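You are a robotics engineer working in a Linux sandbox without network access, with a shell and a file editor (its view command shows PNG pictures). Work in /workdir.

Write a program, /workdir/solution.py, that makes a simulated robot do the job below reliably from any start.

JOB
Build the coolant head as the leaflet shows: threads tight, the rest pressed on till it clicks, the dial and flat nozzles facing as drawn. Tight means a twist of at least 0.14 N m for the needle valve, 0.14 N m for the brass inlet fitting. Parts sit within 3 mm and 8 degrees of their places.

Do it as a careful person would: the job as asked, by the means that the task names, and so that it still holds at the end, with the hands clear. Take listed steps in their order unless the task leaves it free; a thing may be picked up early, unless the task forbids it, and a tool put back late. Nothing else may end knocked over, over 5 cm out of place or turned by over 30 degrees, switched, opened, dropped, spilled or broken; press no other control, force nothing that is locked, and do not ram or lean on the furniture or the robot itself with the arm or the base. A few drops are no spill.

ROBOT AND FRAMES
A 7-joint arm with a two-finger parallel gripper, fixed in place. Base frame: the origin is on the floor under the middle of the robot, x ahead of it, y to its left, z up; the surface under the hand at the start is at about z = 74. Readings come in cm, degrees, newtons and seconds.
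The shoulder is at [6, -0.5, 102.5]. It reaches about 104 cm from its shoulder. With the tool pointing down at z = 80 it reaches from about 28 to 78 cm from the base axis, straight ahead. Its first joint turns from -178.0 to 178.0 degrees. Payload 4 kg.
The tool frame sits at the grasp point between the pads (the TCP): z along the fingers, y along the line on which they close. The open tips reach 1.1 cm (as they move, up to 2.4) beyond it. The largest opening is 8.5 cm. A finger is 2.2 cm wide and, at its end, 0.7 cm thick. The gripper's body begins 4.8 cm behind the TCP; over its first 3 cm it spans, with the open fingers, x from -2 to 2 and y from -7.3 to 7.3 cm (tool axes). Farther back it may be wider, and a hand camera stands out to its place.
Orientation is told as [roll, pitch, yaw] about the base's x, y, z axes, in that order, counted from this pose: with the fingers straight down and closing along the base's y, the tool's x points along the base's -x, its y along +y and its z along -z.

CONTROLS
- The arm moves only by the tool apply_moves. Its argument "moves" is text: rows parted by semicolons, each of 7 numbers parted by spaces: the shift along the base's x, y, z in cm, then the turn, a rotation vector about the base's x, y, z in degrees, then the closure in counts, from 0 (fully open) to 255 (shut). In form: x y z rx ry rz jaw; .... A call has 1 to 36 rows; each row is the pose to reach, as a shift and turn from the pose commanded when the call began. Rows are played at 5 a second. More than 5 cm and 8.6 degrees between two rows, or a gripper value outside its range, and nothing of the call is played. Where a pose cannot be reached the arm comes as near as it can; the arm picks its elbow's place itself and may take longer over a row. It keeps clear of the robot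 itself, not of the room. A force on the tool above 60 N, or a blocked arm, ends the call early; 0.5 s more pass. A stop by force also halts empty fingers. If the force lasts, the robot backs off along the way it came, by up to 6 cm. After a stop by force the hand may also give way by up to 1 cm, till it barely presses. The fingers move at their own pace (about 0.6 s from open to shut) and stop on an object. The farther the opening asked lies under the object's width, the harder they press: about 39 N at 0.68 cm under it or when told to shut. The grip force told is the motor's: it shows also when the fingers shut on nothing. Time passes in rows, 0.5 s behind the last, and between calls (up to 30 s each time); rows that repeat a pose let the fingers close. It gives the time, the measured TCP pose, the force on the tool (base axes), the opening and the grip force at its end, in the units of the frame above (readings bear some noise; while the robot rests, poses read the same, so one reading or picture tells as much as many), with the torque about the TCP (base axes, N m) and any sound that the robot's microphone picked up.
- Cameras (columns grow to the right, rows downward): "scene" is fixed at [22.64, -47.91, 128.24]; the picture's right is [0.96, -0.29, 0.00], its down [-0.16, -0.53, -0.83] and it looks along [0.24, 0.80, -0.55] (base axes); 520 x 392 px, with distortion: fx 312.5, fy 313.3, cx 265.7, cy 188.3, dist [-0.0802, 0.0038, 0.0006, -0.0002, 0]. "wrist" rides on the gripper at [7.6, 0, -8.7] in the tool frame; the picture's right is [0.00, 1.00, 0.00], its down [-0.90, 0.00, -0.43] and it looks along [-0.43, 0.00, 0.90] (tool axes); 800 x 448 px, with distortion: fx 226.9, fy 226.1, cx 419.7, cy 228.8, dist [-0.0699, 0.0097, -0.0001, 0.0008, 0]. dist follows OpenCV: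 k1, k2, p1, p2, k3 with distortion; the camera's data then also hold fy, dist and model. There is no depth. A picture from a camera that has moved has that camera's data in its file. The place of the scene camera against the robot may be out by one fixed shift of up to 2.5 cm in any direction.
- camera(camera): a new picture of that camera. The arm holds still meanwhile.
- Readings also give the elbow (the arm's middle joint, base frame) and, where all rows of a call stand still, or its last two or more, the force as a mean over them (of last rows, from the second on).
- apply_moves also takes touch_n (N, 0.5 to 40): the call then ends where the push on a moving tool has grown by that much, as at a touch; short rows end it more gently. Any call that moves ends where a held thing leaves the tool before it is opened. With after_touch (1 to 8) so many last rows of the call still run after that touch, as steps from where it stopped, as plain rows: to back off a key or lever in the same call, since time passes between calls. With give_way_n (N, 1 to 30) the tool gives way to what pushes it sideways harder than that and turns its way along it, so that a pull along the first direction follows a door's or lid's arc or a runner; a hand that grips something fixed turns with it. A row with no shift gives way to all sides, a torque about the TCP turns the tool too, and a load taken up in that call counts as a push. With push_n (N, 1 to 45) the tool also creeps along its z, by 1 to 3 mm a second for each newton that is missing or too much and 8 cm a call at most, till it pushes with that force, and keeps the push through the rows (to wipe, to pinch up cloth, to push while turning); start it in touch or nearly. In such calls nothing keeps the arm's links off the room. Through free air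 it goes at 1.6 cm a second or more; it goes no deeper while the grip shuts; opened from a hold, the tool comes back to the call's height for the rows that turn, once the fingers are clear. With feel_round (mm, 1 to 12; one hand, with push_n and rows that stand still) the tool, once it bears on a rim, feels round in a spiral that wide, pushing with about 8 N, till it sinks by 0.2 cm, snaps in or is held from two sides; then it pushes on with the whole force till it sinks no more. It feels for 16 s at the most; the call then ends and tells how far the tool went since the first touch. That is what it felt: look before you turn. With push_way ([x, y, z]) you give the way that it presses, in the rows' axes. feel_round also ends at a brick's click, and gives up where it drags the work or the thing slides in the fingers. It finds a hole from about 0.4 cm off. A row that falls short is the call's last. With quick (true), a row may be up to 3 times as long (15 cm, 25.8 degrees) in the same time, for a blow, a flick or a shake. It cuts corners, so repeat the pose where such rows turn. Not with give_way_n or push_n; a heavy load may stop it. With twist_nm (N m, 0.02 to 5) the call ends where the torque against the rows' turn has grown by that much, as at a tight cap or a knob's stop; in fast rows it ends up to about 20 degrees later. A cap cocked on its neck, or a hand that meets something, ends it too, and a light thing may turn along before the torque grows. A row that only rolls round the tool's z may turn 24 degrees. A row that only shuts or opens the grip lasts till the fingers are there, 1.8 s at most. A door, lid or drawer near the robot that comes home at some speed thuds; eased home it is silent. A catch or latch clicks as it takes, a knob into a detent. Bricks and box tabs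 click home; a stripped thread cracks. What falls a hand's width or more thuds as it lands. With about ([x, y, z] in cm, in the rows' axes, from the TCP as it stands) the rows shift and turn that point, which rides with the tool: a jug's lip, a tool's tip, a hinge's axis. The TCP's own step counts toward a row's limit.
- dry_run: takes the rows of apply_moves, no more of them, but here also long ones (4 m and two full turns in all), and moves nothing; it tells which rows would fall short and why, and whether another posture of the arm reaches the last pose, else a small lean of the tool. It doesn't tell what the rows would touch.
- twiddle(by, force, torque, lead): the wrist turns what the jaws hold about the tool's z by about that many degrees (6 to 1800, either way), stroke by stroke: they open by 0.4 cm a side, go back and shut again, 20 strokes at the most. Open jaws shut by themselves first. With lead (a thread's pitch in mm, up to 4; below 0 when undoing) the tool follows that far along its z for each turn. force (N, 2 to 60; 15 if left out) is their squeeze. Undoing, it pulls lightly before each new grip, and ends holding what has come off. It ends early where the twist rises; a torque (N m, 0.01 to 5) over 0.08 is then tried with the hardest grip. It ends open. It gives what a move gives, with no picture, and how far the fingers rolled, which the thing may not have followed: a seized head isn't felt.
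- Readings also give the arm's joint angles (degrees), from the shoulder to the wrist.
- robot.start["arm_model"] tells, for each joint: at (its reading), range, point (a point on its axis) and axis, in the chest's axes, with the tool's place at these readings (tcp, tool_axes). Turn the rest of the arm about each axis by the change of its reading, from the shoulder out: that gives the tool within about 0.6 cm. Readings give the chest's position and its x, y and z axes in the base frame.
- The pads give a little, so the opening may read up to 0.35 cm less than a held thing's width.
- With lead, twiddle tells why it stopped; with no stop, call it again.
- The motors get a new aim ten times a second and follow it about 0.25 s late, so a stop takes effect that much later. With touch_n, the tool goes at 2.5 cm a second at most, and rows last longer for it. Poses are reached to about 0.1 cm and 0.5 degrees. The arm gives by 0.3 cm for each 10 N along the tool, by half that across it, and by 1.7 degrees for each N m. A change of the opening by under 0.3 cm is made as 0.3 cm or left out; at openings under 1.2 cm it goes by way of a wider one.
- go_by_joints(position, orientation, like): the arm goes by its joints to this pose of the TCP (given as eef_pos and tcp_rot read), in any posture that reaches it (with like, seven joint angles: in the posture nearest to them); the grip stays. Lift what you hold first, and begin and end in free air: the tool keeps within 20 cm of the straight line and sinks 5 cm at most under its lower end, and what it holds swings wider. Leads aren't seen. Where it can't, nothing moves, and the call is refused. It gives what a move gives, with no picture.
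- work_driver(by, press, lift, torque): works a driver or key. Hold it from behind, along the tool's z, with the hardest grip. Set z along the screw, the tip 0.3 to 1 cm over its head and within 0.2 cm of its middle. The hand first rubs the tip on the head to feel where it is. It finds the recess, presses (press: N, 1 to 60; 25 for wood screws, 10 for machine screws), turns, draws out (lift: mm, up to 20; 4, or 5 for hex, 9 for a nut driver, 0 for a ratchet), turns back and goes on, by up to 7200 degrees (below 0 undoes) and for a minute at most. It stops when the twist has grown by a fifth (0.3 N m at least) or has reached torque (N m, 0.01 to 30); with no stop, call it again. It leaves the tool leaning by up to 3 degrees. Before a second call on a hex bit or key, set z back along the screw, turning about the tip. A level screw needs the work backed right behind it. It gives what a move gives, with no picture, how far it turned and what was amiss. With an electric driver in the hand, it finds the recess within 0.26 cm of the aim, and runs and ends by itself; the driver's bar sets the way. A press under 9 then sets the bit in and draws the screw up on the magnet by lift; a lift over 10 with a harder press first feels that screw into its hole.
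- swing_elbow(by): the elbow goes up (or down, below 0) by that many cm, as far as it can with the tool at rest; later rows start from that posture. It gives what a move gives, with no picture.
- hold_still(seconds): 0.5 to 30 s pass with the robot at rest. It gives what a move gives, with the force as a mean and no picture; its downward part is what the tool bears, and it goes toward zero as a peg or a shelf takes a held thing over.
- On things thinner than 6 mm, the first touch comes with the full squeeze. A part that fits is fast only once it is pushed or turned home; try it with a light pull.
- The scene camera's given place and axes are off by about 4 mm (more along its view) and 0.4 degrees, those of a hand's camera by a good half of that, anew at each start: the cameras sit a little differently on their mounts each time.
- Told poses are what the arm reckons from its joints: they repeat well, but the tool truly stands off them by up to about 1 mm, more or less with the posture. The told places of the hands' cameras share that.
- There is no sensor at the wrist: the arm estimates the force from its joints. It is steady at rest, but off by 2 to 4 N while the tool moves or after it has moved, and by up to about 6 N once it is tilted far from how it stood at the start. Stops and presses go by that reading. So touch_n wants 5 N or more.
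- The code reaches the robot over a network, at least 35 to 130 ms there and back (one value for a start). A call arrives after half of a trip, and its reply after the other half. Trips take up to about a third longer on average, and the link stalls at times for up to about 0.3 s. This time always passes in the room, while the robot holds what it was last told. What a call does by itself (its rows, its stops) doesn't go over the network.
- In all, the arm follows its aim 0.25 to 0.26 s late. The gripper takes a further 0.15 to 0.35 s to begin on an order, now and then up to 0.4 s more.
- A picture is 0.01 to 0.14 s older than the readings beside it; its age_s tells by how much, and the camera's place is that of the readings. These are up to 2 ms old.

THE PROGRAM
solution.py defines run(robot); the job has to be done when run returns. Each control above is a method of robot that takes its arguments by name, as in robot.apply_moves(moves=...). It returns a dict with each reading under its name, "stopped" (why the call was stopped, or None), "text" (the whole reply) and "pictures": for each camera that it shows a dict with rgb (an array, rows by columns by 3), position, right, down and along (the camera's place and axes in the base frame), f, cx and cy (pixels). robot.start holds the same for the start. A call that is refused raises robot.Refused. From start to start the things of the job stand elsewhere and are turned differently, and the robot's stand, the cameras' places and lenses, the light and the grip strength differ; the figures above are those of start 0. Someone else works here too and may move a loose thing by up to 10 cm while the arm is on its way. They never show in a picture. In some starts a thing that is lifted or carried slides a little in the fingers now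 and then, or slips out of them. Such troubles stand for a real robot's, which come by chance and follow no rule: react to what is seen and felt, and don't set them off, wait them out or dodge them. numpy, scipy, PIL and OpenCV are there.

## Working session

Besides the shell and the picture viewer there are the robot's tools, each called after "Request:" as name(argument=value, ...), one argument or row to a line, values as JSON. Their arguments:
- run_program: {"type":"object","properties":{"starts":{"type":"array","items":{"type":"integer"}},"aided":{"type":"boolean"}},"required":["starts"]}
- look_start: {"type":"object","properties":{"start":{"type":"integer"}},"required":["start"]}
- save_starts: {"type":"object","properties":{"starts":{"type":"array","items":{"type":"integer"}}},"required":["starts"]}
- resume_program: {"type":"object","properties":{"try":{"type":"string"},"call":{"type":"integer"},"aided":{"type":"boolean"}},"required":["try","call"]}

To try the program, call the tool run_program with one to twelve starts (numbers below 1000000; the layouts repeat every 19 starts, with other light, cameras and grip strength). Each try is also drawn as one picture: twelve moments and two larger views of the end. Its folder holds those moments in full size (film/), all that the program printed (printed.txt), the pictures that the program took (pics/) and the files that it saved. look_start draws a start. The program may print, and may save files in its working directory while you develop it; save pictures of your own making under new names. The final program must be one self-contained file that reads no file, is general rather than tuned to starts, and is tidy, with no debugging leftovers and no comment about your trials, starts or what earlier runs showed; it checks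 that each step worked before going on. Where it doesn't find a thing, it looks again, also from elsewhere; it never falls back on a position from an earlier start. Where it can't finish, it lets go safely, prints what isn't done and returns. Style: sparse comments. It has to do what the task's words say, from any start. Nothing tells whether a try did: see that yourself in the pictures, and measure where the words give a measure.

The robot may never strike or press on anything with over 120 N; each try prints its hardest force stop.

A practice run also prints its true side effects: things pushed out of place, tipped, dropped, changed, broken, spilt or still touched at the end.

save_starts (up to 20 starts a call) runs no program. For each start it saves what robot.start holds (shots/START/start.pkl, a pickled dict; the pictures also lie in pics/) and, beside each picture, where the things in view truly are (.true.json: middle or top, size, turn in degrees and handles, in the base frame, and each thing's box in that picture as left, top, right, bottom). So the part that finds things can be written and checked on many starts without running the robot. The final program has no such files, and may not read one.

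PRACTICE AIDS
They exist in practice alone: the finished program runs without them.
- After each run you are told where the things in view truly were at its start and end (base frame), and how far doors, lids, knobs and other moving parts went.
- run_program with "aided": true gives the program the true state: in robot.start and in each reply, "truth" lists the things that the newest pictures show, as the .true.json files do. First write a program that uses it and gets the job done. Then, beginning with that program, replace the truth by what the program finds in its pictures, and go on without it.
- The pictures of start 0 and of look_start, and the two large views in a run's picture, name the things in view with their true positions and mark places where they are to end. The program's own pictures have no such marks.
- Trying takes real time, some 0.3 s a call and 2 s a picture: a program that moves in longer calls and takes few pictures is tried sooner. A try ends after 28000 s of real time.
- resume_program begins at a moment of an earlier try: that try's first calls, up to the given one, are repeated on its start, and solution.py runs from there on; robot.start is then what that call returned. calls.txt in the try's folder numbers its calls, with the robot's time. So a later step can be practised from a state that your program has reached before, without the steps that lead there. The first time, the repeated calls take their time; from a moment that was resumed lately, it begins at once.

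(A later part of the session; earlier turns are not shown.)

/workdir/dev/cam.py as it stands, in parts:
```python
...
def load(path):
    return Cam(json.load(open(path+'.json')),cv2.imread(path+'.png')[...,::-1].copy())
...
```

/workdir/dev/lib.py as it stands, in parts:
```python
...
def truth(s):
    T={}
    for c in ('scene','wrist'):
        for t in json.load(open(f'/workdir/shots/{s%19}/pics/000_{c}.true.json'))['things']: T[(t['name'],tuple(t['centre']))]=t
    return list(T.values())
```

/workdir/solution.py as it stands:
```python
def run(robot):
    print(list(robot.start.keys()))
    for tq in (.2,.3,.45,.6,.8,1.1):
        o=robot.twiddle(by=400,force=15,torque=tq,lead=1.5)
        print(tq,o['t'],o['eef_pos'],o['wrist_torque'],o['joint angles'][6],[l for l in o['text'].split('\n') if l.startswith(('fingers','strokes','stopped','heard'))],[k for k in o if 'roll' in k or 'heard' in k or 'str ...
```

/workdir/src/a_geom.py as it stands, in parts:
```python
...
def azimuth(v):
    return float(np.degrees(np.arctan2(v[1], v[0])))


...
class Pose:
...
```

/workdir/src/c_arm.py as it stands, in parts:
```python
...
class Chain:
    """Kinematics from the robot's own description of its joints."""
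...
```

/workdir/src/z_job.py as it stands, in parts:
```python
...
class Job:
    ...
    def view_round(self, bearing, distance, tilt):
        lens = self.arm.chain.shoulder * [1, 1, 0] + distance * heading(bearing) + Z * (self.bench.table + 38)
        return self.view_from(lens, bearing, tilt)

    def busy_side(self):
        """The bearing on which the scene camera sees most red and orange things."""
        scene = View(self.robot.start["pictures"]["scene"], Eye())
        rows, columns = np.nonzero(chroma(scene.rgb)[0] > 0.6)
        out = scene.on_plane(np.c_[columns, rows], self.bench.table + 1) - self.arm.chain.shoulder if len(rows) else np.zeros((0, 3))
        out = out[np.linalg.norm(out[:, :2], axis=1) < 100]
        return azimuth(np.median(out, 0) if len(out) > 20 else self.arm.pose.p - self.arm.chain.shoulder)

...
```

```bash
cd /workdir && cat src/b_view.py src/c_arm.py
```

```text
# ---------------------------------------------------------------- pictures

def ramp(v, low, high):
    return np.clip((v - low) / (high - low), 0, 1)


def chroma(rgb):
    im = cv2.GaussianBlur(rgb.astype(np.float32), (0, 0), 0.6) + 6
    return np.log(im[..., 0] / im[..., 1]), np.log(im[..., 1] / im[..., 2]), im.mean(-1)


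def disc(radius):
    return cv2.getStructuringElement(cv2.MORPH_ELLIPSE, (2 * radius + 1,) * 2)


def peaks(image, least, radius):
    """Indices of the local maxima above a level, highest first."""
    i, j = np.nonzero((image > least) & (image == cv2.dilate(image, disc(radius))))
    order = np.argsort(-image[i, j])
    return i[order], j[order]


class Eye:
    """What has been learnt about a camera: its seat on the mount and the bench's colour in it."""

    def __init__(self):
        self.shift, self.turn, self.bench = np.zeros(3), np.zeros(3), None

    def learn_bench(self, views):
        found = []
        for view in views:
            u, v, grey = chroma(view.rgb)
            wood = (u > .09) & (u < .36) & (v > .1) & (v < .4) & (grey > 50)
            found.append(np.c_[u[wood], v[wood], grey[wood]])
        self.bench = np.median(np.vstack(found), 0)


class View:
    def __init__(self, picture, eye, tool=None, gap=FULL_GAP):
        self.rgb, self.eye, self.tool, self.gap = np.asarray(picture["rgb"]), eye, tool, gap
        axes = np.array([picture[k] for k in ("right", "down", "along")]).T
        self.told = Pose(Rotation.from_matrix(axes).as_matrix(), picture["position"])
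        self.focal = np.array([picture["f"], picture.get("fy", picture["f"])])
        self.centre = np.array([picture["cx"], picture["cy"]])
        self.dist = np.array(picture.get("dist", np.zeros(5)), float)
        self.size = np.array(self.rgb.shape[1::-1])
        self.reseat()

    def reseat(self):
        self.cam = self.told * Pose(spin(self.eye.turn), self.eye.shift)

    def project(self, points, cam=None):
        cam = cam or self.cam
        q = (np.asarray(points, float) - cam.p) @ cam.R
        xy = q[..., :2] / np.maximum(q[..., 2:], 1e-3)
        xy *= np.minimum(1, 4 / np.maximum(np.linalg.norm(xy, axis=-1, keepdims=True), 1e-9))
        x, y = xy[..., 0], xy[..., 1]
        k1, k2, p1, p2, k3 = self.dist
        r = x * x + y * y
        g = 1 + r * (k1 + r * (k2 + r * k3))
        bent = np.stack([x * g + 2 * p1 * x * y + p2 * (r + 2 * x * x), y * g + p1 * (r + 2 * y * y) + 2 * p2 * x * y], -1)
        return bent * self.focal + self.centre

    def on_plane(self, uv, z):
        K = np.array([[self.focal[0], 0, self.centre[0]], [0, self.focal[1], self.centre[1]], [0, 0, 1]])
        xy = cv2.undistortPoints(np.asarray(uv, float).reshape(-1, 1, 2), K, self.dist)[:, 0]
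        rays = np.c_[xy, np.ones(len(xy))] @ self.cam.R.T
        return self.cam.p + rays * (z - self.cam.p[2]) / np.minimum(rays[:, 2:], -1e-3)

    def sample(self, image, points):
        uv = self.project(points)
        return ndimage.map_coordinates(image, [uv[..., 1], uv[..., 0]], order=1)

    def scale(self, point):
        """Pixels per cm at a point."""
        return self.focal[0] / np.linalg.norm(point - self.cam.p, axis=-1)

    def cover(self, solids, grow=0):
        """Mask of the pixels that convex solids cover."""
        mask = np.zeros(self.rgb.shape[:2], np.uint8)
        for solid in solids:
            mesh = skin(solid, 1.5) if len(solid) == 8 else solid
            mesh = mesh[(mesh - self.cam.p) @ self.cam.R[:, 2] > 0.5]
            if len(mesh) > 2:
                cv2.fillConvexPoly(mask, cv2.convexHull(np.round(self.project(mesh) * 8).astype(np.int32)), 1, 8, 3)
        return (cv2.dilate(mask, disc(grow)) if grow else mask) > 0

    def hand(self):
        return self.cover([self.tool(v) for v in hand_pieces(self.gap)[:15]], 4)

    def shows(self, points, rim=6):
        uv = np.round(self.project(points)).astype(int)
        inside = ((uv >= rim) & (uv < self.size - rim)).all(-1)
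        uv = np.clip(uv, 0, self.size - 1)
        return inside & ~self.hand[uv[..., 1], uv[..., 0]]

    def light(self):
        return self.rgb[..., 1].astype(np.float32) + self.rgb[..., 2] + 20

    def maps(self):
        """How much each pixel looks like each of the kit's colours, and like the bench."""
        u, v, grey = chroma(self.rgb)
        u, v, grey = u - self.eye.bench[0], v - self.eye.bench[1], grey / self.eye.bench[2]
        reddish = ramp(.27 * u - v, -.06, .06)
        yellowish = ramp(.32 * v + .12 - u, -.06, .06)
        unblue = ramp(v, -.5, -.36)
        warmth = (u + v + self.eye.bench[:2].sum()) * grey
        return np.stack([
            ramp(u, .15, .65) * reddish,
            ramp(v, .08, .36) * yellowish,
            ramp(u, .1, .42) * (1 - reddish) * (1 - yellowish),
            ramp(-v, .28, .6),
            ramp(-grey, -.8, -.55) * ramp(-warmth, -.17, -.06) * unblue * ramp(-u, -.2, -.1),
            ramp(-(u + v), .1, .26) * unblue * ramp(-u, 0, .06) * ramp(grey, .55, .8),
            ramp(-np.hypot(u, v), -.15, -.08) * ramp(grey, .25, .38)], -1).astype(np.float32)

    def spots(self, z, step=0.2):
        """Dark round spots on a bright ground, as points in the plane z."""
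        span = np.arange(-42, 42, step)
        grid = [self.cam.p[0], self.cam.p[1], z] + np.stack(np.meshgrid(span, span, [0.0]), -1)[:, :, 0]
        light = np.log(np.maximum(self.sample(self.light, grid), 20))
        hoop = disc(7) - np.pad(disc(6), 1)
        depth = cv2.erode(cv2.GaussianBlur(light, (0, 0), 0.8), hoop) - cv2.GaussianBlur(light, (0, 0), 2.2)
        found = grid[peaks(depth, 0.12, 8)]
        return found[self.shows(found)][:60]

    def hole(self, point, radius):
        """The pixel at the middle of a dark circle near a point, if its edge is seen all round."""
        spokes = ring(1.0, 0.0, 32)
        if not self.shows(point + 1.4 * radius * spokes).all() or unit(self.cam.p - point)[2] < 0.55:
            return None
        span = np.arange(-.6, .61, .06)
        tries = point + np.stack(np.meshgrid(span, span, [0.0]), -1).reshape(-1, 1, 3)
        edge = np.log(self.sample(self.light, tries + spokes * (radius + .13)) / self.sample(self.light, tries + spokes * (radius - .13)))
        score = np.minimum(edge, 0.4).mean(1)
        if not score.max() > 0.15:
            return None
        point, radii = tries[score.argmax(), 0], radius + np.arange(-.25, .251, .01)
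        basis = np.c_[spokes[:, :2], np.ones(32)]
        for _ in range(2):
            rise = np.maximum(np.gradient(self.sample(self.light, point + spokes[:, None] * radii[:, None]), axis=1), 0) ** 3
            found = rise @ radii / (rise.sum(1) + 1e-9)
            circle = np.linalg.lstsq(basis, found, rcond=None)[0]
            point = point + [circle[0], circle[1], 0]
        return self.project(point) if np.std(basis @ circle - found) < 0.04 else None


class Patch:
    """A window of a view, round some points, in which a drawn part is compared with the picture."""

    def __init__(self, view, kind, points, hidden, held=False):
        self.view, self.kind = view, kind
        uv, self.scale = view.project(points), view.scale(points.mean(0))
        self.low = np.clip(np.floor(uv.min(0) - 0.9 * self.scale - 2), 0, view.size - 2).astype(int)
        high = np.clip(np.ceil(uv.max(0) + 0.9 * self.scale + 2), self.low + 2, view.size).astype(int)
        self.step = 2 if self.scale > 14 else 3
        self.shape = tuple(high - self.low)
        window = np.s_[self.low[1]:high[1], self.low[0]:high[0]]
        self.seen = view.maps[window][..., kind.colours]
        self.weight = np.ones(self.seen.shape, np.float32) / self.scale ** 0.5
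        self.weight[view.hand[window]] *= [float(held and c not in (DARK, PALE)) for c in kind.colours]
        self.weight[hidden[window]] = 0
        if PALE in kind.colours:
            self.weight[..., kind.colours.index(PALE)] *= 0.5
        if kind is GAUGE:
            face = view.maps[window][..., PALE] * view.cover([points], 2)[window]
            self.seen[..., 1] = np.minimum(self.seen[..., 1] + face, 1)

    def draw(self, pose):
        kind, k = self.kind, self.step
        world = pose(kind.points)
        uv = np.round(((self.view.project(world) - self.low + .5) * k - .5) * 16).astype(np.int32)
        far = np.linalg.norm(world - self.view.cam.p, axis=1)
        ends = np.cumsum([0] + [len(v) for _, v in kind.pieces])
        canvas = np.zeros((self.shape[1] * k, self.shape[0] * k, 3), np.uint8)
        for i in np.argsort([-far[a:b].mean() for a, b in zip(ends, ends[1:])]):
            paint = [255 * (c == kind.colours.index(kind.pieces[i][0])) for c in range(3)]
            cv2.fillConvexPoly(canvas, cv2.convexHull(uv[ends[i]:ends[i + 1]]), paint, cv2.LINE_AA, 4)
        small = cv2.resize(canvas.astype(np.float32), self.shape, interpolation=cv2.INTER_AREA)
        return cv2.GaussianBlur(small, (0, 0), 0.7)[..., :len(kind.colours)] / 255

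    def misfit(self, pose, blur=0.0):
        error = (self.draw(pose) - self.seen) * self.weight
        return (cv2.GaussianBlur(error, (0, 0), blur) if blur else error).ravel()

    def sums(self, pose):
        """Overlap of drawing and picture, the drawing, the picture near it, and the drawing were all in sight."""
        drawn = self.draw(pose)
        near = cv2.dilate(drawn.max(-1), disc(int(0.5 * self.scale) + 1))[..., None] > 0.3
        d, s = drawn * self.weight, self.seen * self.weight
        return np.array([(d * s).sum(), (d * d).sum(), (s * s * near).sum(), (drawn * drawn).sum() / self.scale])


class Match:
    """How well pictures bear out a pose: likeness from 0 to 1, the share in sight, and how much it explains."""

    def __init__(self, patches, pose):
        both, drawn, seen, whole = sum((patch.sums(pose) for patch in patches), np.full(4, 1e-6))
        self.pose, self.likeness, self.sight = pose, 2 * both / (drawn + seen + 0.5), drawn / (whole + 0.5)
        self.gain = 2 * both - drawn


def fit(patches, make, start, steps, slack, blurs=(2.0, 0.0)):
    """Gauss-Newton on the parameters of the pose make(); slack is the spread allowed about the start."""
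    x, steps, stiff = np.array(start, float), np.array(steps, float), 0.06 / np.array(slack, float)

    def residual(x, blur):
        pose = make(x)
        return np.concatenate([patch.misfit(pose, blur) for patch in patches] + [(x - start) * stiff])

    for blur in blurs:
        r = residual(x, blur)
        for _ in range(8):
            J = np.array([residual(x + d, blur) - residual(x - d, blur) for d in np.diag(steps)], float).T / 2
            move = np.clip(-np.linalg.solve(J.T @ J + 1e-6 * np.eye(len(x)), J.T @ r), -15, 15)
            tries = [(x + move * steps * f, residual(x + move * steps * f, blur)) for f in (1.6, 1.0, 0.4)]
            new, r_new = min(tries, key=lambda t: t[1] @ t[1])
            if r_new @ r_new >= r @ r:
                break
            x, r = new, r_new
            if np.abs(move).max() < 0.1:
                break
    return Match(patches, make(x))


# ---------------------------------------------------------------- the arm

class Trouble(Exception):
    """A step did not work out."""


class Chain:
    """Kinematics from the robot's own description of its joints."""

    def __init__(self, start, tool):
        model = start["arm_model"]
        chest = Pose(np.array(start["chest axes"]).T, start["chest position"])
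        self.home, self.limits, self.tool = np.radians(model["at"]), np.radians(model["range"]), tool
        self.points = chest(model["point"])
        self.axes = np.array([unit(chest.R @ a) for a in model["axis"]])
        self.shoulder = np.r_[self.points[0, :2], self.points[1, 2]]
        joints = [self.shoulder, self.points[3], self.points[5], tool.p]
        self.upper, self.fore, self.palm = np.linalg.norm(np.diff(joints, axis=0), axis=1)

    def forward(self, q):
        """For rows of joint angles: the tool's place and axes, and the joints' places and axes."""
        R, t, points, axes = np.tile(np.eye(3), (len(q), 1, 1)), np.zeros((len(q), 3)), [], []
        for j in range(7):
            points.append(R @ self.points[j] + t)
            axes.append(R @ self.axes[j])
            R = R @ Rotation.from_rotvec(np.outer(q[:, j] - self.home[j], self.axes[j])).as_matrix()
            t = points[-1] - R @ self.points[j]
        return R @ self.tool.p + t, R @ self.tool.R, np.stack(points, 1), np.stack(axes, 1)

    def solve(self, pose, q):
        """Rows of joint angles brought to a pose, and which of them got there."""
        for _ in range(30):
            p, R, points, axes = self.forward(q)
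            error = np.c_[(pose.p - p) / 30, Rotation.from_matrix(pose.R @ R.transpose(0, 2, 1)).as_rotvec()]
            there = np.linalg.norm(error, axis=1) < 0.003
            if there.all():
                break
            Jt = np.concatenate([np.cross(axes, p[:, None] - points) / 30, axes], 2)
            dq = (Jt @ np.linalg.solve(Jt.transpose(0, 2, 1) @ Jt + 1e-3 * np.eye(6), error[..., None]))[..., 0]
            dq *= np.minimum(1, 0.5 / (np.abs(dq).max(1, keepdims=True) + 1e-9))
            q = np.clip(q + dq, self.limits[:, 0] + .06, self.limits[:, 1] - .06)
        return q, there

    def postures(self, poses, near):
        """Joint angles for the first pose from which the others follow, the most comfortable first."""
        spread = np.random.default_rng(0).uniform(-1, 1, (90, 7)) * np.radians([40, 20, 50, 30, 160, 60, 170])
        q = np.vstack([np.radians([azimuth(poses[-1].p - self.shoulder), 35, 0, 85, 0, 60, 0]) + spread, near])
        q[:5, 1:] = np.radians([[45, 0, 80, 0, 55, twist] for twist in (-140, -70, 0, 70, 140)])
        q[:5, 0] = np.radians(azimuth(poses[-1].p - self.shoulder))
        strain = np.zeros(len(q))
        for k, pose in enumerate(poses[::-1]):
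            new, there = self.solve(pose, q)
            used = (new - self.limits.mean(1)) / (np.ptp(self.limits, axis=1) / 2)
            strain = np.maximum(strain, (used ** 8).sum(1) + .5 * new[:, 2] ** 2 + .06 * new[:, 4] ** 2
                                + .5 * np.exp(-(new[:, 5] / .25) ** 2) + .15 * (new[:, 5] < 0) + bool(k) * ((new - q) ** 2).sum(1))
            q, strain = new[there], strain[there]
            if not len(q):
                break
        return q[np.argsort(strain + 0.015 * ((q - near) ** 2).sum(1))]

    def ease(self, pose):
        """Roughly how many degrees the tightest joint has left at a pose."""
        wrist = pose.p - self.palm * pose.R[:, 2]
        span = np.linalg.norm(wrist - self.shoulder)
        if not 20 < span < self.upper + self.fore - 0.3:
            return -99.0
        n = (wrist - self.shoulder) / span
        along = (self.upper ** 2 - self.fore ** 2 + span ** 2) / (2 * span)
        up, side = unit(Z - n * n[2]), unit([n[1], -n[0], 0])
        swing = np.radians([[0], [-20], [20], [-40], [40]])
        uppers = along * n + np.sqrt(self.upper ** 2 - along ** 2) * (np.cos(swing) * up + np.sin(swing) * side)
        fores = (wrist - self.shoulder - uppers) / self.fore
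        bend = angle(fores[0], uppers[0])
        flex = np.degrees(np.arccos(np.clip(fores @ pose.R[:, 2], -1, 1)))
        limits = np.degrees(self.limits[:, 1])
        return float(min(limits[5] - flex.min() - 3, limits[3] - bend - 5, (bend - 9) * 1.2))


def between(a, b, step, turn):
    """Poses along the straight way from a to b, without a."""
    vec = rotvec(b.R @ a.R.T)
    n = int(max(1, np.ceil(np.linalg.norm(b.p - a.p) / step), np.ceil(np.linalg.norm(vec) / turn)))
    return [Pose(spin(vec * k / n) @ a.R, a.p + (b.p - a.p) * k / n) for k in range(1, n + 1)]


class Arm:
    """The robot's calls; pose is where the tool is measured to be, goal where it is told to be."""

    def __init__(self, robot):
        self.robot, self.eye = robot, Eye()
        self.note(robot.start)
        self.jaw, self.goal = 0, self.pose
        self.chain = Chain(robot.start, self.pose)

    def note(self, reply):
        R = Rotation.from_euler("xyz", reply["tcp_rot"], degrees=True).as_matrix() @ FINGERS_DOWN
        self.reply, self.pose, self.gap = reply, Pose(R, reply["eef_pos"]), reply["finger_gap"]
        self.joints = np.radians(reply["joint angles"])
        self.force = np.array(reply.get("mean force", reply["contact_force"]), float)

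    def said(self, *phrases):
        return any(phrase in self.reply["text"].lower() for phrase in phrases)

    def near(self, pose, shift, turn):
        return np.linalg.norm(pose.p - self.pose.p) < shift and turn_between(pose.R, self.pose.R) < turn

    def play(self, poses, **options):
        """One call of rows; False if it stopped or fell short."""
        rows = [np.r_[pose.p - self.goal.p, rotvec(pose.R @ self.goal.R.T)] for pose in poses]
        moves = "; ".join(" ".join(f"{v:.3f}" for v in row) + f" {self.jaw}" for row in rows)
        self.note(self.robot.apply_moves(moves=moves, **options))
        done = not self.reply["stopped"] and not self.said("out of reach")
        self.goal = poses[-1] if done and "push_n" not in options else self.pose
        return done

    def slide(self, *way, step=2.0, turn=6.0, **options):
        rows = [row for a, b in zip((self.goal,) + way, way) for row in between(a, b, step, turn)]
        return all(self.play(rows[k:k + 20], **options) for k in range(0, len(rows), 20))

    def settle(self, pose):
        """In free air: takes out what is left between the commanded and the measured pose."""
        for _ in range(2):
            if not self.near(pose, 0.15, 0.8):
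                self.goal = self.pose
                self.slide(pose)
        return self.near(pose, 0.3, 1.6)

    def jump(self, pose, posture):
        angles = Rotation.from_matrix(pose.R @ FINGERS_DOWN).as_euler("xyz", degrees=True)
        try:
            self.note(self.robot.go_by_joints(position=pose.p.tolist(), orientation=angles.tolist(),
                                              like=np.degrees(posture).tolist()))
        except self.robot.Refused:
            return False
        there = not self.reply["stopped"] and self.near(pose, 0.6, 2.5)
        self.goal = pose if there else self.pose
        return there

    def fingers(self, gap):
        jaw = int(round(np.interp(gap, [0, 1.8, 2.66, 4.22, FULL_GAP], [255, 200, 175, 130, 0])))
        if jaw != self.jaw:
            self.jaw = jaw
            self.play([self.goal] * 3)

    def twiddle(self, **options):
        self.note(self.robot.twiddle(**options))
        self.goal, self.jaw = self.pose, -1
        return abs(self.reply.get("fingers rolled", 0.0))

    def look(self):
        return View(self.robot.camera(camera="wrist")["pictures"]["wrist"], self.eye, self.pose, self.gap)
```

```bash
cd /workdir && cat src/d_bench.py
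```

```text
# ---------------------------------------------------------------- what is on the bench

CELL, CELLS = 0.15, 1500
NOTHING = -1000.0


class Part:
    """A part with its pose; propped if it may lean on something, seat once it is in one."""

    def __init__(self, kind, pose, views=(), propped=False):
        self.kind, self.pose, self.views, self.propped = kind, pose, list(views), propped
        self.seat, self.held, self.lost, self.tried = None, None, False, []

    @property
    def middle(self):
        return self.pose(self.kind.middle)

    @property
    def lying(self):
        return abs(self.pose.R[2, 2]) < 0.75

    def solids(self):
        return [self.pose(v) for _, v in self.kind.pieces]


class Relief:
    """Heights of what stands on the bench, grown by several margins."""

    def __init__(self, bench, heights):
        self.bench, self.heights, self.layers = bench, heights, []
        for k in range(1, 11):
            heights = cv2.dilate(heights, disc(1) if k % 2 == 0 else np.ones((3, 3), np.uint8))
            if k in (1, 2, 3, 5, 10):
                self.layers.insert(0, (k * CELL, heights))

    def room(self, points):
        """The widest margin that all the points keep."""
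        cells = self.bench.cells(points)
        return next((m for m, layer in self.layers if (points[..., 2] > layer[cells] + 0.7 * m).all()), 0.0)

    def clear(self, points):
        return points[..., 2].min() > self.bench.table + 1.2 and \
            (points[..., 2] > self.layers[0][1][self.bench.cells(points)] + 1.2).all()


def match_holes(holes, spots):
    """The pose that puts most of a hole pattern on the spots, and which holes it puts there."""
    a, b = holes[:, 0] + 1j * holes[:, 1], spots[:, 0] + 1j * spots[:, 1]
    da, db = a[:, None] - a, b[:, None] - b
    i, j, k, m = np.nonzero((np.abs(np.abs(da)[..., None, None] - np.abs(db)) < 0.45) & np.triu(np.abs(da) > 9)[..., None, None])
    if not len(i):
        return None, np.zeros(len(a), bool)
    turn = np.exp(1j * np.angle(db[k, m] / da[i, j]))
    shift = (b[k] + b[m] - turn * (a[i] + a[j])) / 2
    miss = np.abs((turn[:, None] * a + shift[:, None])[..., None] - b).min(-1)
    best = np.minimum(miss, 0.7).sum(1).argmin()
    pose = Pose(spin(Z * np.degrees(np.angle(turn[best]))), [shift[best].real, shift[best].imag, spots[0, 2]])
    return pose, miss[best] < 0.5


def sightings(fixture, pose, views):
    found = [(k, hole, view.hole(pose(hole), radius)) for k, view in enumerate(views)
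             for hole, radius in zip(fixture.holes, fixture.radii)]
    return [sighting for sighting in found if sighting[2] is not None]


class Bench:
    def __init__(self, shoulder, table):
        self.shoulder, self.table = shoulder, table
        self.origin = shoulder[:2] - CELL * CELLS / 2
        self.floor = np.full((CELLS, CELLS), table + 18, np.float32)
        self.usable = np.zeros((CELLS, CELLS), bool)
        self.manifold, self.fixtures, self.parts, self.cached = None, [], [], {}

    def cells(self, points):
        index = np.clip(((points[..., :2] - self.origin) / CELL + 0.5).astype(int), 0, CELLS - 1)
        return index[..., 0], index[..., 1]

    def grid(self, every):
        span = np.arange(0, CELLS, every) * CELL
        return np.stack(np.meshgrid(self.origin[0] + span, self.origin[1] + span, [self.table], indexing="ij"), -1)[:, :, 0]

    def stamp(self, heights, solid):
        (i0, i1), (j0, j1) = self.cells(np.array([solid.min(0), solid.max(0)]))
        xy = self.origin + CELL * np.stack(np.mgrid[i0:i1 + 1, j0:j1 + 1], -1)
        faces = ConvexHull(solid).equations
        up = faces[:, 2] > -1e-6
        level = -(xy @ faces[:, :2].T + faces[:, 3]) / np.where(up, np.maximum(faces[:, 2], 1e-6), faces[:, 2])
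        top, window = level[..., up].min(-1), heights[i0:i1 + 1, j0:j1 + 1]
        window[:] = np.where(top >= level[..., ~up].max(-1), np.maximum(window, top), window)

    def others(self, *skip):
        return [part for part in self.parts if part not in skip and not part.held and not part.lost]

    def relief(self, *skip):
        parts = self.others(*skip)
        key = (id(self.floor), *[part.pose.p.tobytes() for part in parts])
        if key not in self.cached:
            heights = self.floor.copy()
            for solid in (solid for part in parts for solid in part.solids()):
                self.stamp(heights, solid)
            self.cached = {**dict(list(self.cached.items())[-2:]), key: Relief(self, heights)}
        return self.cached[key]

    def ground(self, point):
        return max(self.table, float(self.floor[self.cells(point)]))

    def find_manifold(self, view):
        pose, hits = match_holes(MANIFOLD.holes, view.spots(self.table + MANIFOLD.height))
        if hits.sum() >= 10 and hits[0]:
            self.manifold = pose

    def calibrate(self, views):
        """Fits the manifold's pose and the hand camera's seat to the ports as all the views show them."""
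        eye = views[0].eye
        for _ in range(2):
            seen, start = sightings(MANIFOLD, self.manifold, views), self.manifold
            if len(seen) < 25:
                raise Trouble("the manifold's ports are not seen clearly")

            def pose(x):
                return Pose(spin(Z * x[9]) @ start.R, start.p + x[6:9])

            def residual(x):
                sway, ports = x[10:].reshape(-1, 3), pose(x)
                cams = [view.told * Pose(spin(x[3:6]), x[:3]) + d for view, d in zip(views, sway)]
                return np.concatenate([views[k].project(ports(hole), cams[k]) - uv for k, hole, uv in seen] + [3 * x[10:], .3 * x[:6]])

            x = least_squares(residual, np.r_[eye.shift, eye.turn, np.zeros(4 + 3 * len(views))], loss="soft_l1", f_scale=0.3).x
            eye.shift, eye.turn, self.manifold = x[:3], x[3:6], pose(x)
            for view in views:
                view.reseat()
        self.table = self.manifold.p[2] - MANIFOLD.height

    def agreed(self, views, colour, points):
        """How much the views that show some points see a colour there."""
        shown = np.array([view.shows(points) * view.scale(points) ** 2 for view in views])
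        seen = np.array([view.sample(view.maps[..., colour], points) for view in views])
        return ((seen * shown).sum(0) / (shown.sum(0) + 10)).astype(np.float32)

    def find_blocks(self, views):
        """Finds the two storage blocks by their holes, and the hoses that stand in one."""
        top = self.table + HOSE_BLOCK.height
        grid = self.grid(3)[60:-60, 60:-60] + Z * 6.0
        hoses = grid[peaks(cv2.GaussianBlur(self.agreed(views, BLUE, grid), (0, 0), 1.5), 0.55, 6)][:8] * [1, 1, 0] + Z * top
        spots = np.vstack([view.spots(top) for view in views])
        close = np.linalg.norm(spots[:, None] - spots, axis=-1) < 0.45
        local = np.abs(self.manifold.inv()(spots))
        chosen = (close.sum(1) >= 3) & (close.argmax(1) == np.arange(len(spots))) & ((local[:, 0] > 5) | (local[:, 1] > 17))
        spots = (close @ spots / close.sum(1, keepdims=True))[chosen]
        self.fixtures, standing = [(MANIFOLD, self.manifold)], []
        for fixture, points in ((VALVE_BLOCK, spots), (HOSE_BLOCK, np.vstack([spots, hoses]))):
            rough, hits = match_holes(fixture.holes, points)
            if hits.sum() < len(hits) - 1:
                continue
            seen = sightings(fixture, rough, views)

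            def pose(x):
                return Pose(spin(Z * x[2]) @ rough.R, rough.p + [x[0], x[1], 0])

            x = least_squares(lambda x: np.concatenate([views[k].project(pose(x)(hole)) - uv for k, hole, uv in seen] + [.3 * x]),
                              np.zeros(3), loss="soft_l1", f_scale=0.3).x
            self.fixtures.append((fixture, pose(x)))
            for hole in pose(x)(fixture.holes):
                levels = np.arange(2.0, 16.0, 0.2)
                blue = self.agreed(views, BLUE, hole + levels[:, None] * Z) > 0.72
                if blue[:12].mean() > 0.8:
                    kind = min(HOSES, key=lambda k: abs(k.length - k.depth - levels[0] - 0.2 * blue.sum()))
                    standing.append(Part(kind, Pose(np.eye(3), hole - Z * kind.depth), views))
        return standing

    def map_surroundings(self, views, least):
        """Heights of the fixtures, of strange things at least that wide, and of walls beyond the bench."""
        every = 4
        grid, step = self.grid(every), CELL * every

        def votes(points):
            return sum((view.sample(view.maps[..., BENCH], points) > 0.5) & view.shows(points) for view in views)

        bare = (votes(grid) >= 2).astype(np.uint8)
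        labels = ndimage.label(cv2.morphologyEx(bare, cv2.MORPH_OPEN, disc(3)))[0]
        outline = cv2.convexHull(cv2.findNonZero((labels == np.bincount(labels[labels > 0]).argmax()).astype(np.uint8)))
        bench = cv2.fillConvexPoly(np.zeros_like(bare), outline, 1)
        near = (np.linalg.norm(grid[..., :2] - self.shoulder[:2], axis=-1) < 55).astype(np.uint8)
        open_air = cv2.fillConvexPoly(np.zeros_like(bare), cv2.convexHull(cv2.findNonZero(bench | near)), 1)

        fixed = np.full((CELLS, CELLS), NOTHING, np.float32)
        for solid in (pose(solid) for fixture, pose in self.fixtures for solid in fixture.solids):
            self.stamp(fixed, solid)
        known = fixed.copy()
        for solid in (solid for part in self.others() for solid in part.solids()):
            self.stamp(known, solid)
        known = cv2.dilate((known[::every, ::every] > 0).astype(np.uint8), disc(2))
        strange = cv2.morphologyEx(cv2.erode(bench, disc(3)) & (1 - bare) & (1 - known), cv2.MORPH_OPEN, disc(int(least / 2 / step)))

        heights = np.where(cv2.dilate(open_air, disc(14)) > 0, NOTHING, self.table + 70).astype(np.float32)
        i, j = np.nonzero(strange)
        for level in np.arange(2.0, 32.0, 2.0):
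            heights[i, j] = self.table + level
            hidden = votes(grid[i, j] + Z * level) < 2
            i, j = i[hidden], j[hidden]

        def fine(coarse):
            return np.roll(np.kron(coarse, np.ones((every, every), coarse.dtype)), -every // 2, (0, 1))

        self.floor, self.cached = np.maximum(fixed, fine(cv2.dilate(heights, disc(1)))), {}
        self.usable = fine(bench & (1 - cv2.dilate(strange, disc(1)))) > 0

    def in_sight(self, view, point):
        ray = point + np.arange(1.0, 30.0, 0.4)[:, None] * unit(view.cam.p - point)
        return bool(view.shows(point, 12)) and (ray[:, 2] > self.floor[self.cells(ray)]).all()

    def clutter(self, view, kind, point, *skip):
        """Mask of the pixels that say nothing about a part at a point: what is before it, or coloured like it."""
        solids = []
        for part in self.others(*skip):
            before = view.scale(part.middle) > view.scale(point)
            solids += [part.pose(v) for c, v in part.kind.pieces if before or c in kind.colours]
        for fixture, pose in self.fixtures:
            low, high = fixture.solids[0][[0, -1]]
            beyond, cam = [np.r_[p - high, low - p] for p in (pose.inv()(point), pose.inv()(view.cam.p))]
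            if cam[beyond.argmax()] < 0:
                solids.append(pose(fixture.solids[0]))
            if DARK in kind.colours:
                solids += [pose(solid) for solid in fixture.solids[1:]]
            if DARK in kind.colours or (BRASS in kind.colours and fixture is MANIFOLD):
                solids += [pose(hole + ring(1.05, 0.0)) for hole in fixture.holes]
        return view.cover(solids, 1)

    def patches(self, kind, points, views, *skip):
        return [Patch(view, kind, points, self.clutter(view, kind, points.mean(0), *skip)) for view in views]

    def best_views(self, views, point, most):
        views = [view for view in views if self.in_sight(view, point)]
        return sorted(views, key=lambda view: -view.scale(point) * unit(view.cam.p - point)[2])[:most]

    def candidates(self, kind, views, most):
        """Places where the views agree on a part's colour that nothing known accounts for."""
        usable = self.usable[::2, ::2]
        grid = self.grid(2)
        grid[..., 2] = np.maximum(self.floor[::2, ::2], self.table) + 1.0
        points, total, weight = grid[usable], 0.0, 10.0
        for view in views:
            fresh = view.maps[..., kind.colour] * ~self.clutter(view, kind, view.cam.p)
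            shown = view.shows(points) * view.scale(points) ** 2
            total, weight = total + view.sample(fresh, points) * shown, weight + shown
        score = np.zeros(usable.shape, np.float32)
        score[usable] = total / weight
        return grid[peaks(cv2.GaussianBlur(score, (0, 0), 2.2), 0.1, 7)][:most]

    def rest(self, kind, patches, start, ground):
        """Fits a part that rests freely on level ground."""
        axis = start.R[:, 2]
        lean = kind.lean if abs(axis[2]) < 0.75 else -90 * np.sign(axis[2])
        return fit(patches, lambda x: resting(kind, *x, lean, ground),
                   [*start(kind.mark)[:2], azimuth(start.R[:, 0]) - 90], [.04, .04, 1], [3, 3, 60])

    def lean(self, kind, patches, start):
        """Fits a part that may be raised or tilted."""
        mark = start(kind.mark)
        across = start.R[:, 0] if abs(start.R[2, 2]) < 0.75 else X
        return fit(patches, lambda x: start.turned(across * x[3] + np.cross(start.R[:, 2], across) * x[4], mark) + x[:3],
                   np.zeros(5), [.04, .04, .04, 1, 1], [2, 2, .5, 12, 40], (1.0, 0.0))

    def identify(self, kind, spot, views):
        """The best fit of a kind of part at a spot, lying or standing."""
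        views = self.best_views(views, spot, 3)
        reach = max(kind.mark[2], kind.length - kind.mark[2], 2.0)
        patches, ground = self.patches(kind, spot + lathe((-1.0, reach), (1.5, reach)), views), spot[2] - 1.0
        starts = [resting(kind, *spot[:2], az, kind.lean, ground) for az in range(0, 360, 20)]
        if kind.length < 6:
            starts += [resting(kind, *spot[:2], az, lean, ground) for lean in (-90, 90) for az in ((0, 60, 120) if kind.flat else (0,))]
        starts.sort(key=lambda pose: sum(np.square(patch.misfit(pose, 2.0)).sum() for patch in patches))
        return max((self.rest(kind, patches, start, ground) for start in starts[:3]), key=lambda match: match.gain)

    def place(self, kind, pose, views):
        """A new part at a fitted pose, fitted freely if it touches something."""
        part = Part(kind, pose, self.best_views(views, pose(kind.mark) + Z * 0.5, 5))
        points = pose(kind.points)
        part.propped = self.relief().room(points) < 0.25 or points[:, 2].min() > self.table + 0.2
        if part.propped:
            part.pose = self.lean(kind, self.patches(kind, points, part.views), pose).pose
        self.parts.append(part)
        return part

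    def search(self, kinds, views):
        """Looks for these parts in the views; returns the kinds that it did not find."""
        missing = []
        for kind in (k for k in (*HOSES[::-1], VALVE, GAUGE, INLET, STOPPER) for _ in range(kinds.count(k))):
            matches = [self.identify(kind, spot, views) for spot in self.candidates(kind, views, 3)]
            best = max(matches, key=lambda match: match.likeness * min(1, 2 * match.sight), default=None)
            if best and best.likeness > 0.68:
                self.place(kind, best.pose, views)
            else:
                missing.append(kind)
        nozzles = [kind for kind in kinds if kind in NOZZLES]
        spots = self.candidates(nozzles[0], views, len(nozzles) + 1) if nozzles else []
        matches = [[self.identify(kind, spot, views) for kind in nozzles] for spot in spots]
        if matches:
            for i, j in zip(*linear_sum_assignment([[match.likeness for match in row] for row in matches], maximize=True)):
                if matches[i][j].likeness > 0.68:
                    self.place(nozzles[j], matches[i][j].pose, views)
                    nozzles[j] = None
        return missing + [kind for kind in nozzles if kind]
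```

```bash
cd /workdir && cat src/e_plan.py src/z_job.py dev/mk.sh dev/dbg.py dev/e9.py dev/last.sh dev/lib.py tmp/t3.py
```

```text
# ---------------------------------------------------------------- getting about

class Pilot:
    """Moves the hand, and what it holds, clear of everything on the bench."""

    def __init__(self, arm, bench):
        self.arm, self.bench, self.chain = arm, bench, arm.chain

    def room(self, relief, tool, gap):
        """The margin round the fingers at a pose; none if the rest of the hand is too near anything."""
        fingers, body = (tool(points) for points in hand_skin(round(gap, 1)))
        if fingers[:, 2].min() < self.bench.table + 0.2 or body[:, 2].min() < self.bench.table + 0.5:
            return 0.0
        return min(relief.room(fingers), 0.7 * relief.room(body)) if relief.room(body) > 0.25 else 0.0

    def outline(self):
        fingers, body = hand_skin(round(self.arm.gap, 1))
        return np.vstack([fingers[::7], body[::2]] + [part.held(part.kind.points) for part in self.bench.parts if part.held])

    def links_clear(self, relief, q):
        joints = self.chain.forward(q)[2]
        line = joints[:, 3, None] + np.linspace(0, 1, 12)[:, None] * (joints[:, 5] - joints[:, 3])[:, None]
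        return relief.clear(line[:, :, None] + np.vstack([ring(5.0, 0.0, 8), ring(3.5, -3.5, 6), [-5 * Z]]))

    def posture(self, relief, poses):
        return next((q for q in self.chain.postures(poses, self.arm.joints)[:8] if self.links_clear(relief, q[None])), None)

    def line_clear(self, relief, a, b):
        return relief.clear(np.array([pose(self.outline()) for pose in [a] + between(a, b, 1.0, 4.0)]))

    def swing_clear(self, relief, a, b):
        """Whether the joints may go straight from one posture to another."""
        q = np.linspace(a, b, int(np.abs(b - a).max() / 0.035) + 2)
        p, R = self.chain.forward(q)[:2]
        chord = p[-1] - p[0]
        share = np.clip((p - p[0]) @ chord / (chord @ chord + 1e-9), 0, 1)
        if np.linalg.norm(p - p[0] - share[:, None] * chord, axis=1).max() > 17 or p[:, 2].min() < p[[0, -1], 2].min() - 4:
            return False
        return self.links_clear(relief, q) and relief.clear(self.outline() @ R.transpose(0, 2, 1) + p[:, None])

    def exits(self, relief, pose, q):
        """Ways up from a pose into free air, each with its length and the posture at its end."""
        found, corner, base = [], [], pose
        for rise in (0, 2, 4, 7, 10, 14, 19, 25):
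            end = pose + Z * rise
            if corner or (rise and self.chain.ease(end) < min(6, self.chain.ease(pose) - 2)):
                corner = [base]
                end = end + heading(azimuth(self.chain.shoulder - pose.p)) * 0.8 * (end.p - base.p)[2]
            else:
                base = end
            new, there = self.chain.solve(end, q[None])
            if not there[0] or (corner and not self.line_clear(relief, base + (end.p - base.p) * 0.4, end)):
                break
            q = new[0]
            if relief.clear(end(self.outline())):
                found.append((rise, corner + [end], q))
        return found

    def route(self, relief, goal, posture):
        """The way up, the stops in the air with their postures, and the way down."""
        ups, downs = self.exits(relief, self.arm.pose, self.arm.joints), self.exits(relief, goal, posture)
        for up, down in sorted(itertools.product(ups, downs), key=lambda pair: pair[0][0] + pair[1][0])[:40]:
            if self.swing_clear(relief, up[2], down[2]):
                return up[1], [(down[1][-1], down[2])], down[1][-2::-1] + [goal]
        for share, bend in itertools.product((0.5, 0.0, 1.0), ([15, 0, 85, 0, 80], [20, 0, 100, 0, 0], [0, 0, 90, 0, 45])):
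            via = self.arm.joints + share * (posture - self.arm.joints)
            via[1:6] = np.radians(bend) + [0, 0, 0, via[4], 0]
            up = next((up for up in ups if self.swing_clear(relief, up[2], via)), None)
            down = up and next((down for down in downs if self.swing_clear(relief, via, down[2])), None)
            if down:
                p, R = self.chain.forward(via[None])[:2]
                return up[1], [(Pose(R[0], p[0]), via), (down[1][-1], down[2])], down[1][-2::-1] + [goal]
        return None

    def travel(self, goal, *then):
        """Takes the hand to a pose in a posture from which it can go on through the poses then."""
        arm, relief = self.arm, self.bench.relief()
        postures = [q for q in self.chain.postures([goal, *then], arm.joints)[:30] if self.links_clear(relief, q[None])]
        if postures and np.abs(postures[0] - arm.joints).max() < 0.4 and arm.near(goal, 8, 20) \
                and self.line_clear(relief, arm.pose, goal) and arm.slide(goal) and arm.settle(goal):
            return
        tried = []
        for posture in postures:
            if len(tried) == 4 or any(np.abs(posture - q).max() < 0.5 for q in tried):
                continue
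            tried.append(posture)
            route = self.route(relief, goal, posture)
            if route:
                up, stops, down = route
                if not arm.near(up[-1], 0.3, 2) and not arm.slide(*up) and arm.reply["stopped"]:
                    raise Trouble("the hand was stopped on its way up")
                if all(arm.jump(*stop) for stop in stops):
                    if (arm.near(goal, 0.3, 2) or arm.slide(*down)) and arm.settle(goal):
                        return
                    raise Trouble("the hand did not get down to its place")
                if arm.reply["stopped"]:
                    raise Trouble("the hand was stopped on its way")
        raise Trouble("there is no clear way for the hand")


# ---------------------------------------------------------------- the job

LENS = np.array([7.6, 0.0, -8.7])
BENCH_TOP = 74.0


class Job:
    def __init__(self, robot):
        self.robot, self.arm = robot, Arm(robot)
        self.bench = Bench(self.arm.chain.shoulder, BENCH_TOP)
        self.pilot = Pilot(self.arm, self.bench)

    def view_from(self, lens, az, tilt):
        """A picture with the camera at a place, or None if the arm cannot get there."""
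        R = aim(az, tilt)
        try:
            self.pilot.travel(Pose(R, lens - R @ LENS))
        except Trouble:
            return None
        return self.arm.look()

    def view_round(self, bearing, distance, tilt):
        lens = self.arm.chain.shoulder * [1, 1, 0] + distance * heading(bearing) + Z * (self.bench.table + 38)
        return self.view_from(lens, bearing, tilt)

    def busy_side(self):
        """The bearing on which the scene camera sees most red and orange things."""
        scene = View(self.robot.start["pictures"]["scene"], Eye())
        rows, columns = np.nonzero(chroma(scene.rgb)[0] > 0.6)
        out = scene.on_plane(np.c_[columns, rows], self.bench.table + 1) - self.arm.chain.shoulder if len(rows) else np.zeros((0, 3))
        out = out[np.linalg.norm(out[:, :2], axis=1) < 100]
        return azimuth(np.median(out, 0) if len(out) > 20 else self.arm.pose.p - self.arm.chain.shoulder)

    def find_manifold(self):
        bench, views, side = self.bench, [], self.busy_side()
        for distance, turn in itertools.product((54, 66), (10, 30, -10, 55, -35, 80, -60)):
            view = self.view_round(side + turn, distance, 15)
            if view:
                views.append(view)
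                bench.find_manifold(view)
            if bench.manifold:
                break
        else:
            raise Trouble("the manifold is nowhere to be seen")
        centre = bench.manifold.p
        out = azimuth(centre - self.arm.chain.shoulder)
        for twist, tilt, back, height in ((80, 0, 3, 26), (80, 45, 15, 30), (0, 45, 12, 30), (-80, 45, 15, 30), (-80, 0, 3, 26)):
            inward = max(0, apart(centre, self.arm.chain.shoulder) - 56) * (twist != 0)
            lens = centre - back * heading(out + twist) - inward * heading(out) + Z * height
            views.append(self.view_from(lens, out + twist, tilt))
        return [view for view in views if view]

    def overview(self):
        middle = azimuth(self.bench.manifold([0, -10, 0]) - self.arm.chain.shoulder)
        places = [(middle + turn, 47, 10) for turn in (-39, -13, 13, 39)] + [(middle + turn, 69, 25) for turn in (39, 13, -13, -39)]
        return [view for view in (self.view_round(*place) for place in places) if view]
cd /workdir; cat src/[a-z]_*.py dev/dbg.py dev/$1.py > solution.py; python3 -m py_compile solution.py; date +%T


np.set_printoptions(precision=2,suppress=True,linewidth=170)
import time as _time
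_KNOWN=('t:','eef_pos','tcp_rot','contact_force','wrist_torque','finger_gap','grasp_force','joint','elbow','chest','mean force')
_LOG=[]
def log(*a):
    _LOG.append(' '.join(str(x) for x in a)); open('log.txt','a').write(_LOG[-1]+'\n')
class Spy:
    def __init__(s,robot): s.r=robot; s.start=robot.start; s.Refused=robot.Refused; s.n=0
    def __getattr__(s,name):
        f=getattr(s.r,name)
        def call(**kw):
            try: o=f(**kw)
            except s.Refused as e:
                s.n+=1; log('   #%d'%s.n,name,'REFUSED',str(e)[:200]); raise
            s.n+=1
            if 'eef_pos' not in o: log('   #%d'%s.n,name); return o
            ex=[l[:110] for l in o['text'].split('\n') if not l.startswith(_KNOWN)]
            arg={k:v for k,v in kw.items() if k not in('moves','position','orientation','like')}
            if 'moves' in kw: r=kw['moves'].split(';'); arg='%dr [%s] %s'%(len(r),' '.join('%g'%round(float(v),2) for v in r[-1].split()),arg or '')
            if 'like' in kw: arg='dq %d'%np.abs(np.array(kw['like'])-o['joint angles']).max()
            log('   #%d'%s.n,name[:5],arg,'t',o['t'],'p',*o['eef_pos'],'q',*[round(v) for v in o['joint angles']],'F',*[round(v,1) for v in o.get('mean force',o['contact_force'])],'gap',o['finger_gap'],*ex)
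            return o
        return call
def run(robot):
    job=Job(Spy(robot)); t=_time.time()
    views=job.find_manifold(); views+=job.overview()
    job.bench.calibrate(views); m=job.bench.manifold
    print(len(views),m.p,azimuth(m.R[:,0]),job.arm.eye.shift,job.arm.eye.turn,_time.time()-t)
cd /workdir; date +%T; d=$(ls -d runs/* | tail -1); echo $d; cat $d/printed.txt | cut -c1-${1:-400}; cp $d/shots.png tmp/v.png 2>/dev/null
import glob,json,sys,pickle,time
for f in sorted(glob.glob('/workdir/src/[a-z]_*.py')): exec(compile(open(f).read(),f,'exec'))
np.set_printoptions(precision=2,suppress=True,linewidth=170)
CT=np.array([[0,1,0],[-.9029,0,-.4299],[-.4299,0,.9029]]).T
def loadpic(path):
    p=json.load(open(path+'.json')); p['rgb']=cv2.imread(path+'.png')[...,::-1].copy(); return p
def loadview(path,eye,gap=8.5):
    p=loadpic(path)
    R=Rotation.from_matrix(np.array([p[k] for k in ('right','down','along')]).T@CT.T).as_matrix()
    return View(p,eye,Pose(R,np.array(p['position'])-R@LENS),gap)
def save(path,rgb): cv2.imwrite(path,np.ascontiguousarray(rgb[...,::-1]))
def mont(ims,c):
    h,w=max(i.shape[0] for i in ims),max(i.shape[1] for i in ims)
    r=(len(ims)+c-1)//c
    o=np.zeros((r*h,c*w,3),np.uint8)
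    for k,i in enumerate(ims):
        o[k//c*h:k//c*h+i.shape[0],k%c*w:k%c*w+i.shape[1]]=i
    return o
def overlay(view,kind,pose,size=320,pad=1.0,rgb=None):
    uv=view.project(pose(kind.points)); c=(uv.min(0)+uv.max(0))/2; h=(uv.max(0)-uv.min(0)).max()/2+pad*view.scale(pose.p); k=size/2/h
    M=np.array([[k,0,size/2-k*c[0]],[0,k,size/2-k*c[1]]])
    im=cv2.warpAffine(view.rgb if rgb is None else rgb,M,(size,size),flags=cv2.INTER_CUBIC)
    for _,v in kind.pieces:
        cv2.polylines(im,[cv2.convexHull(np.round(((view.project(pose(v))-c)*k+size/2)*16).astype(np.int32))],True,(0,255,0),1,cv2.LINE_AA,4)
    return im
def truth(s):
    T={}
    for c in ('scene','wrist'):
        for t in json.load(open(f'/workdir/shots/{s%19}/pics/000_{c}.true.json'))['things']: T[(t['name'],tuple(t['centre']))]=t
    return list(T.values())
exec(open('dev/lib.py').read())
class Fake:
    class Refused(Exception): pass
    def __init__(s,n): s.start=pickle.load(open(f'shots/{n}/start.pkl','rb'))
for n in range(19):
    j=Job(Fake(n)); print(n,round(j.busy_side()),end='; ')
for s in (1,2,3,5,6,9,10,13,16):
    eye=Eye(); V=[loadview(f[:-4],eye) for f in sorted(glob.glob(f'runs/006_start{s}/pics/0*_wrist.png'))][1:9]
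    b=Job(Fake(s)).bench; t=time.time()
    hits=[]
    for v in V:
        p,h=match_holes(MANIFOLD.holes,v.spots(77.5)); hits.append(h.sum()); b.find_manifold(v)
    t1=time.time(); b.calibrate(V)
    print(s,hits,b.manifold.p,round(azimuth(b.manifold.R[:,0]),1),'bearing',round(azimuth(b.manifold.p-b.shoulder)),'d',round(apart(b.manifold.p,b.shoulder)),eye.shift,eye.turn,round(t1-t,1),round(time.time()-t1,1))
```

View /workdir/start0/pics/000_scene.png

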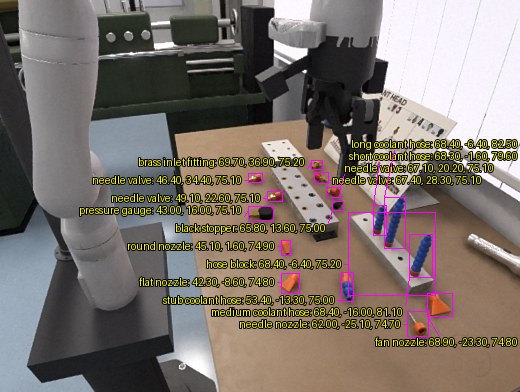

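```bash
cd /workdir && cat > tmp/t4.py <<'E'
exec(open('dev/lib.py').read())
for n in range(19):
    st=pickle.load(open(f'shots/{n}/start.pkl','rb'))
    T=truth(n)
    sh=Chain(st,Pose(np.eye(3),st['eef_pos'])).shoulder
    m=[t for t in T if 'manifold' in t['name']]
    B=[round(azimuth(np.array(t['centre'])-sh)) for t in T if any(w in t['name'] for w in('hose','valve','nozzle','gauge','stopper','inlet'))]
    sc=st['pictures']['scene']
    print(n,sh,np.round(st['eef_pos']),'hand',round(azimuth(np.array(st['eef_pos'])-sh)),'man',m and round(azimuth(np.array(m[0]['centre'])-sh)),'parts',min(B),max(B),np.round(sc['position']),np.round(sc['along'],2))
print([t['name'] for t in truth(0)]); print(truth(0)[0])
E
python3 tmp/t4.py
```

```text
0 [  6.    -0.   102.49] [ 43. -17. 110.] hand -25 man [] parts -24 40 [ 23. -48. 128.] [ 0.24  0.8  -0.55]
1 [  5.99   0.02 102.47] [ 39.  17. 101.] hand 27 man [] parts -37 56 [ 40.  49. 127.] [ 0.17 -0.35 -0.92]
2 [  6.01  -0.   102.48] [ 37.  27. 108.] hand 41 man [] parts -45 41 [ 41. -63. 144.] [ 0.3   0.63 -0.71]
3 [  6.01  -0.   102.47] [ 43.  17. 106.] hand 25 man [] parts -35 41 [ 42. -49. 128.] [ 0.6   0.52 -0.6 ]
4 [  6.01  -0.   102.49] [ 54.   3. 101.] hand 4 man [] parts -43 42 [ 22. -49. 144.] [ 0.02  0.54 -0.84]
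5 [  6.01  -0.03 102.49] [ 44. -15. 107.] hand -21 man [] parts -35 49 [  7.  49. 145.] [ 0.66 -0.27 -0.7 ]
6 [  5.99  -0.01 102.48] [ 34.  36. 102.] hand 53 man [] parts -19 66 [  5. -63. 144.] [ 0.13  0.76 -0.64]
7 [  6.01   0.02 102.48] [32. 33. 99.] hand 52 man [] parts -36 48 [ 40.  49. 143.] [ 0.01 -0.37 -0.93]
8 [  6.01   0.02 102.49] [ 37.  28. 104.] hand 42 man [] parts -33 42 [ 41.  63. 144.] [ 0.23 -0.6  -0.76]
9 [  6.    -0.02 102.47] [ 43.  -9. 110.] hand -14 man [] parts -54 32 [ 41. -49. 127.] [ 0.31  0.36 -0.88]
10 [  5.99   0.   102.47] [ 43.  17. 101.] hand 24 man [] parts -34 55 [ 41.  49. 128.] [ 0.4  -0.39 -0.83]
11 [  6.01   0.02 102.5 ] [ 44.  10. 106.] hand 15 man [] parts -27 54 [ 41.  49. 128.] [ 0.25 -0.53 -0.81]
12 [  6.     0.01 102.48] [ 33.  32. 107.] hand 49 man [] parts -30 62 [ 24. -49. 128.] [ 0.58  0.55 -0.6 ]
13 [  6.     0.01 102.48] [ 48.  25. 100.] hand 31 man [] parts -30 54 [  7. -63. 146.] [ 0.58  0.67 -0.47]
14 [  5.98  -0.   102.51] [ 50. -22. 104.] hand -26 man [] parts -33 48 [  6. -64. 143.] [ 0.22  0.45 -0.86]
15 [  6.01  -0.   102.49] [ 54.   9. 101.] hand 11 man [] parts -30 53 [  7.  64. 129.] [ 0.83 -0.41 -0.39]
16 [  6.    -0.01 102.49] [ 17. -40. 110.] hand -74 man [] parts -77 2 [ 40.  63. 144.] [-0.02 -0.75 -0.66]
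17 [  5.99   0.   102.46] [ 37.  29. 107.] hand 43 man [] parts -21 58 [ 24.  64. 128.] [ 0.63 -0.33 -0.7 ]
18 [  6.     0.01 102.47] [ 46.  -0. 104.] hand -1 man [] parts -24 59 [ 23. -63. 128.] [ 0.2   0.84 -0.51]
['needle valve', 'needle valve', 'needle valve', 'needle valve', 'brass inlet fitting', 'black stopper', 'pressure gauge', 'stub coolant hose', 'short coolant hose', 'medium coolant hose', 'long coolant hose', 'needle nozzle', 'round nozzle', 'flat nozzle', 'fan nozzle', 'hose block']
{'name': 'needle valve', 'centre': [46.4, 34.4, 75.1], 'size': [2.6, 2.6, 4.2], 'yaw': -153.0, 'tilt': 76, 'foot_top_z': [73.1, 77.1], 'box': [655, 179, 674, 201]}
```

```bash
cd /workdir && python3 - <<'E'
s=open('src/z_job.py').read()
a=s.index('    def busy_side'); b=s.index('    def find_manifold')
s=s[:a]+s[b:]
s=s.replace("""bench, views, side = self.bench, [], self.busy_side()
        for distance, turn in itertools.product((54, 66), (10, 30, -10, 55, -35, 80, -60)):
            view = self.view_round(side + turn, distance, 15)""","""bench, views = self.bench, []
        for distance, bearing in itertools.product((54, 66), (15, -10, 40, -35, 65, -60, 90, -85)):
            view = self.view_round(bearing, distance, 15)""")
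open('src/z_job.py','w').write(s)
E
sh dev/mk.sh e9
```

```text
17:18:17
```

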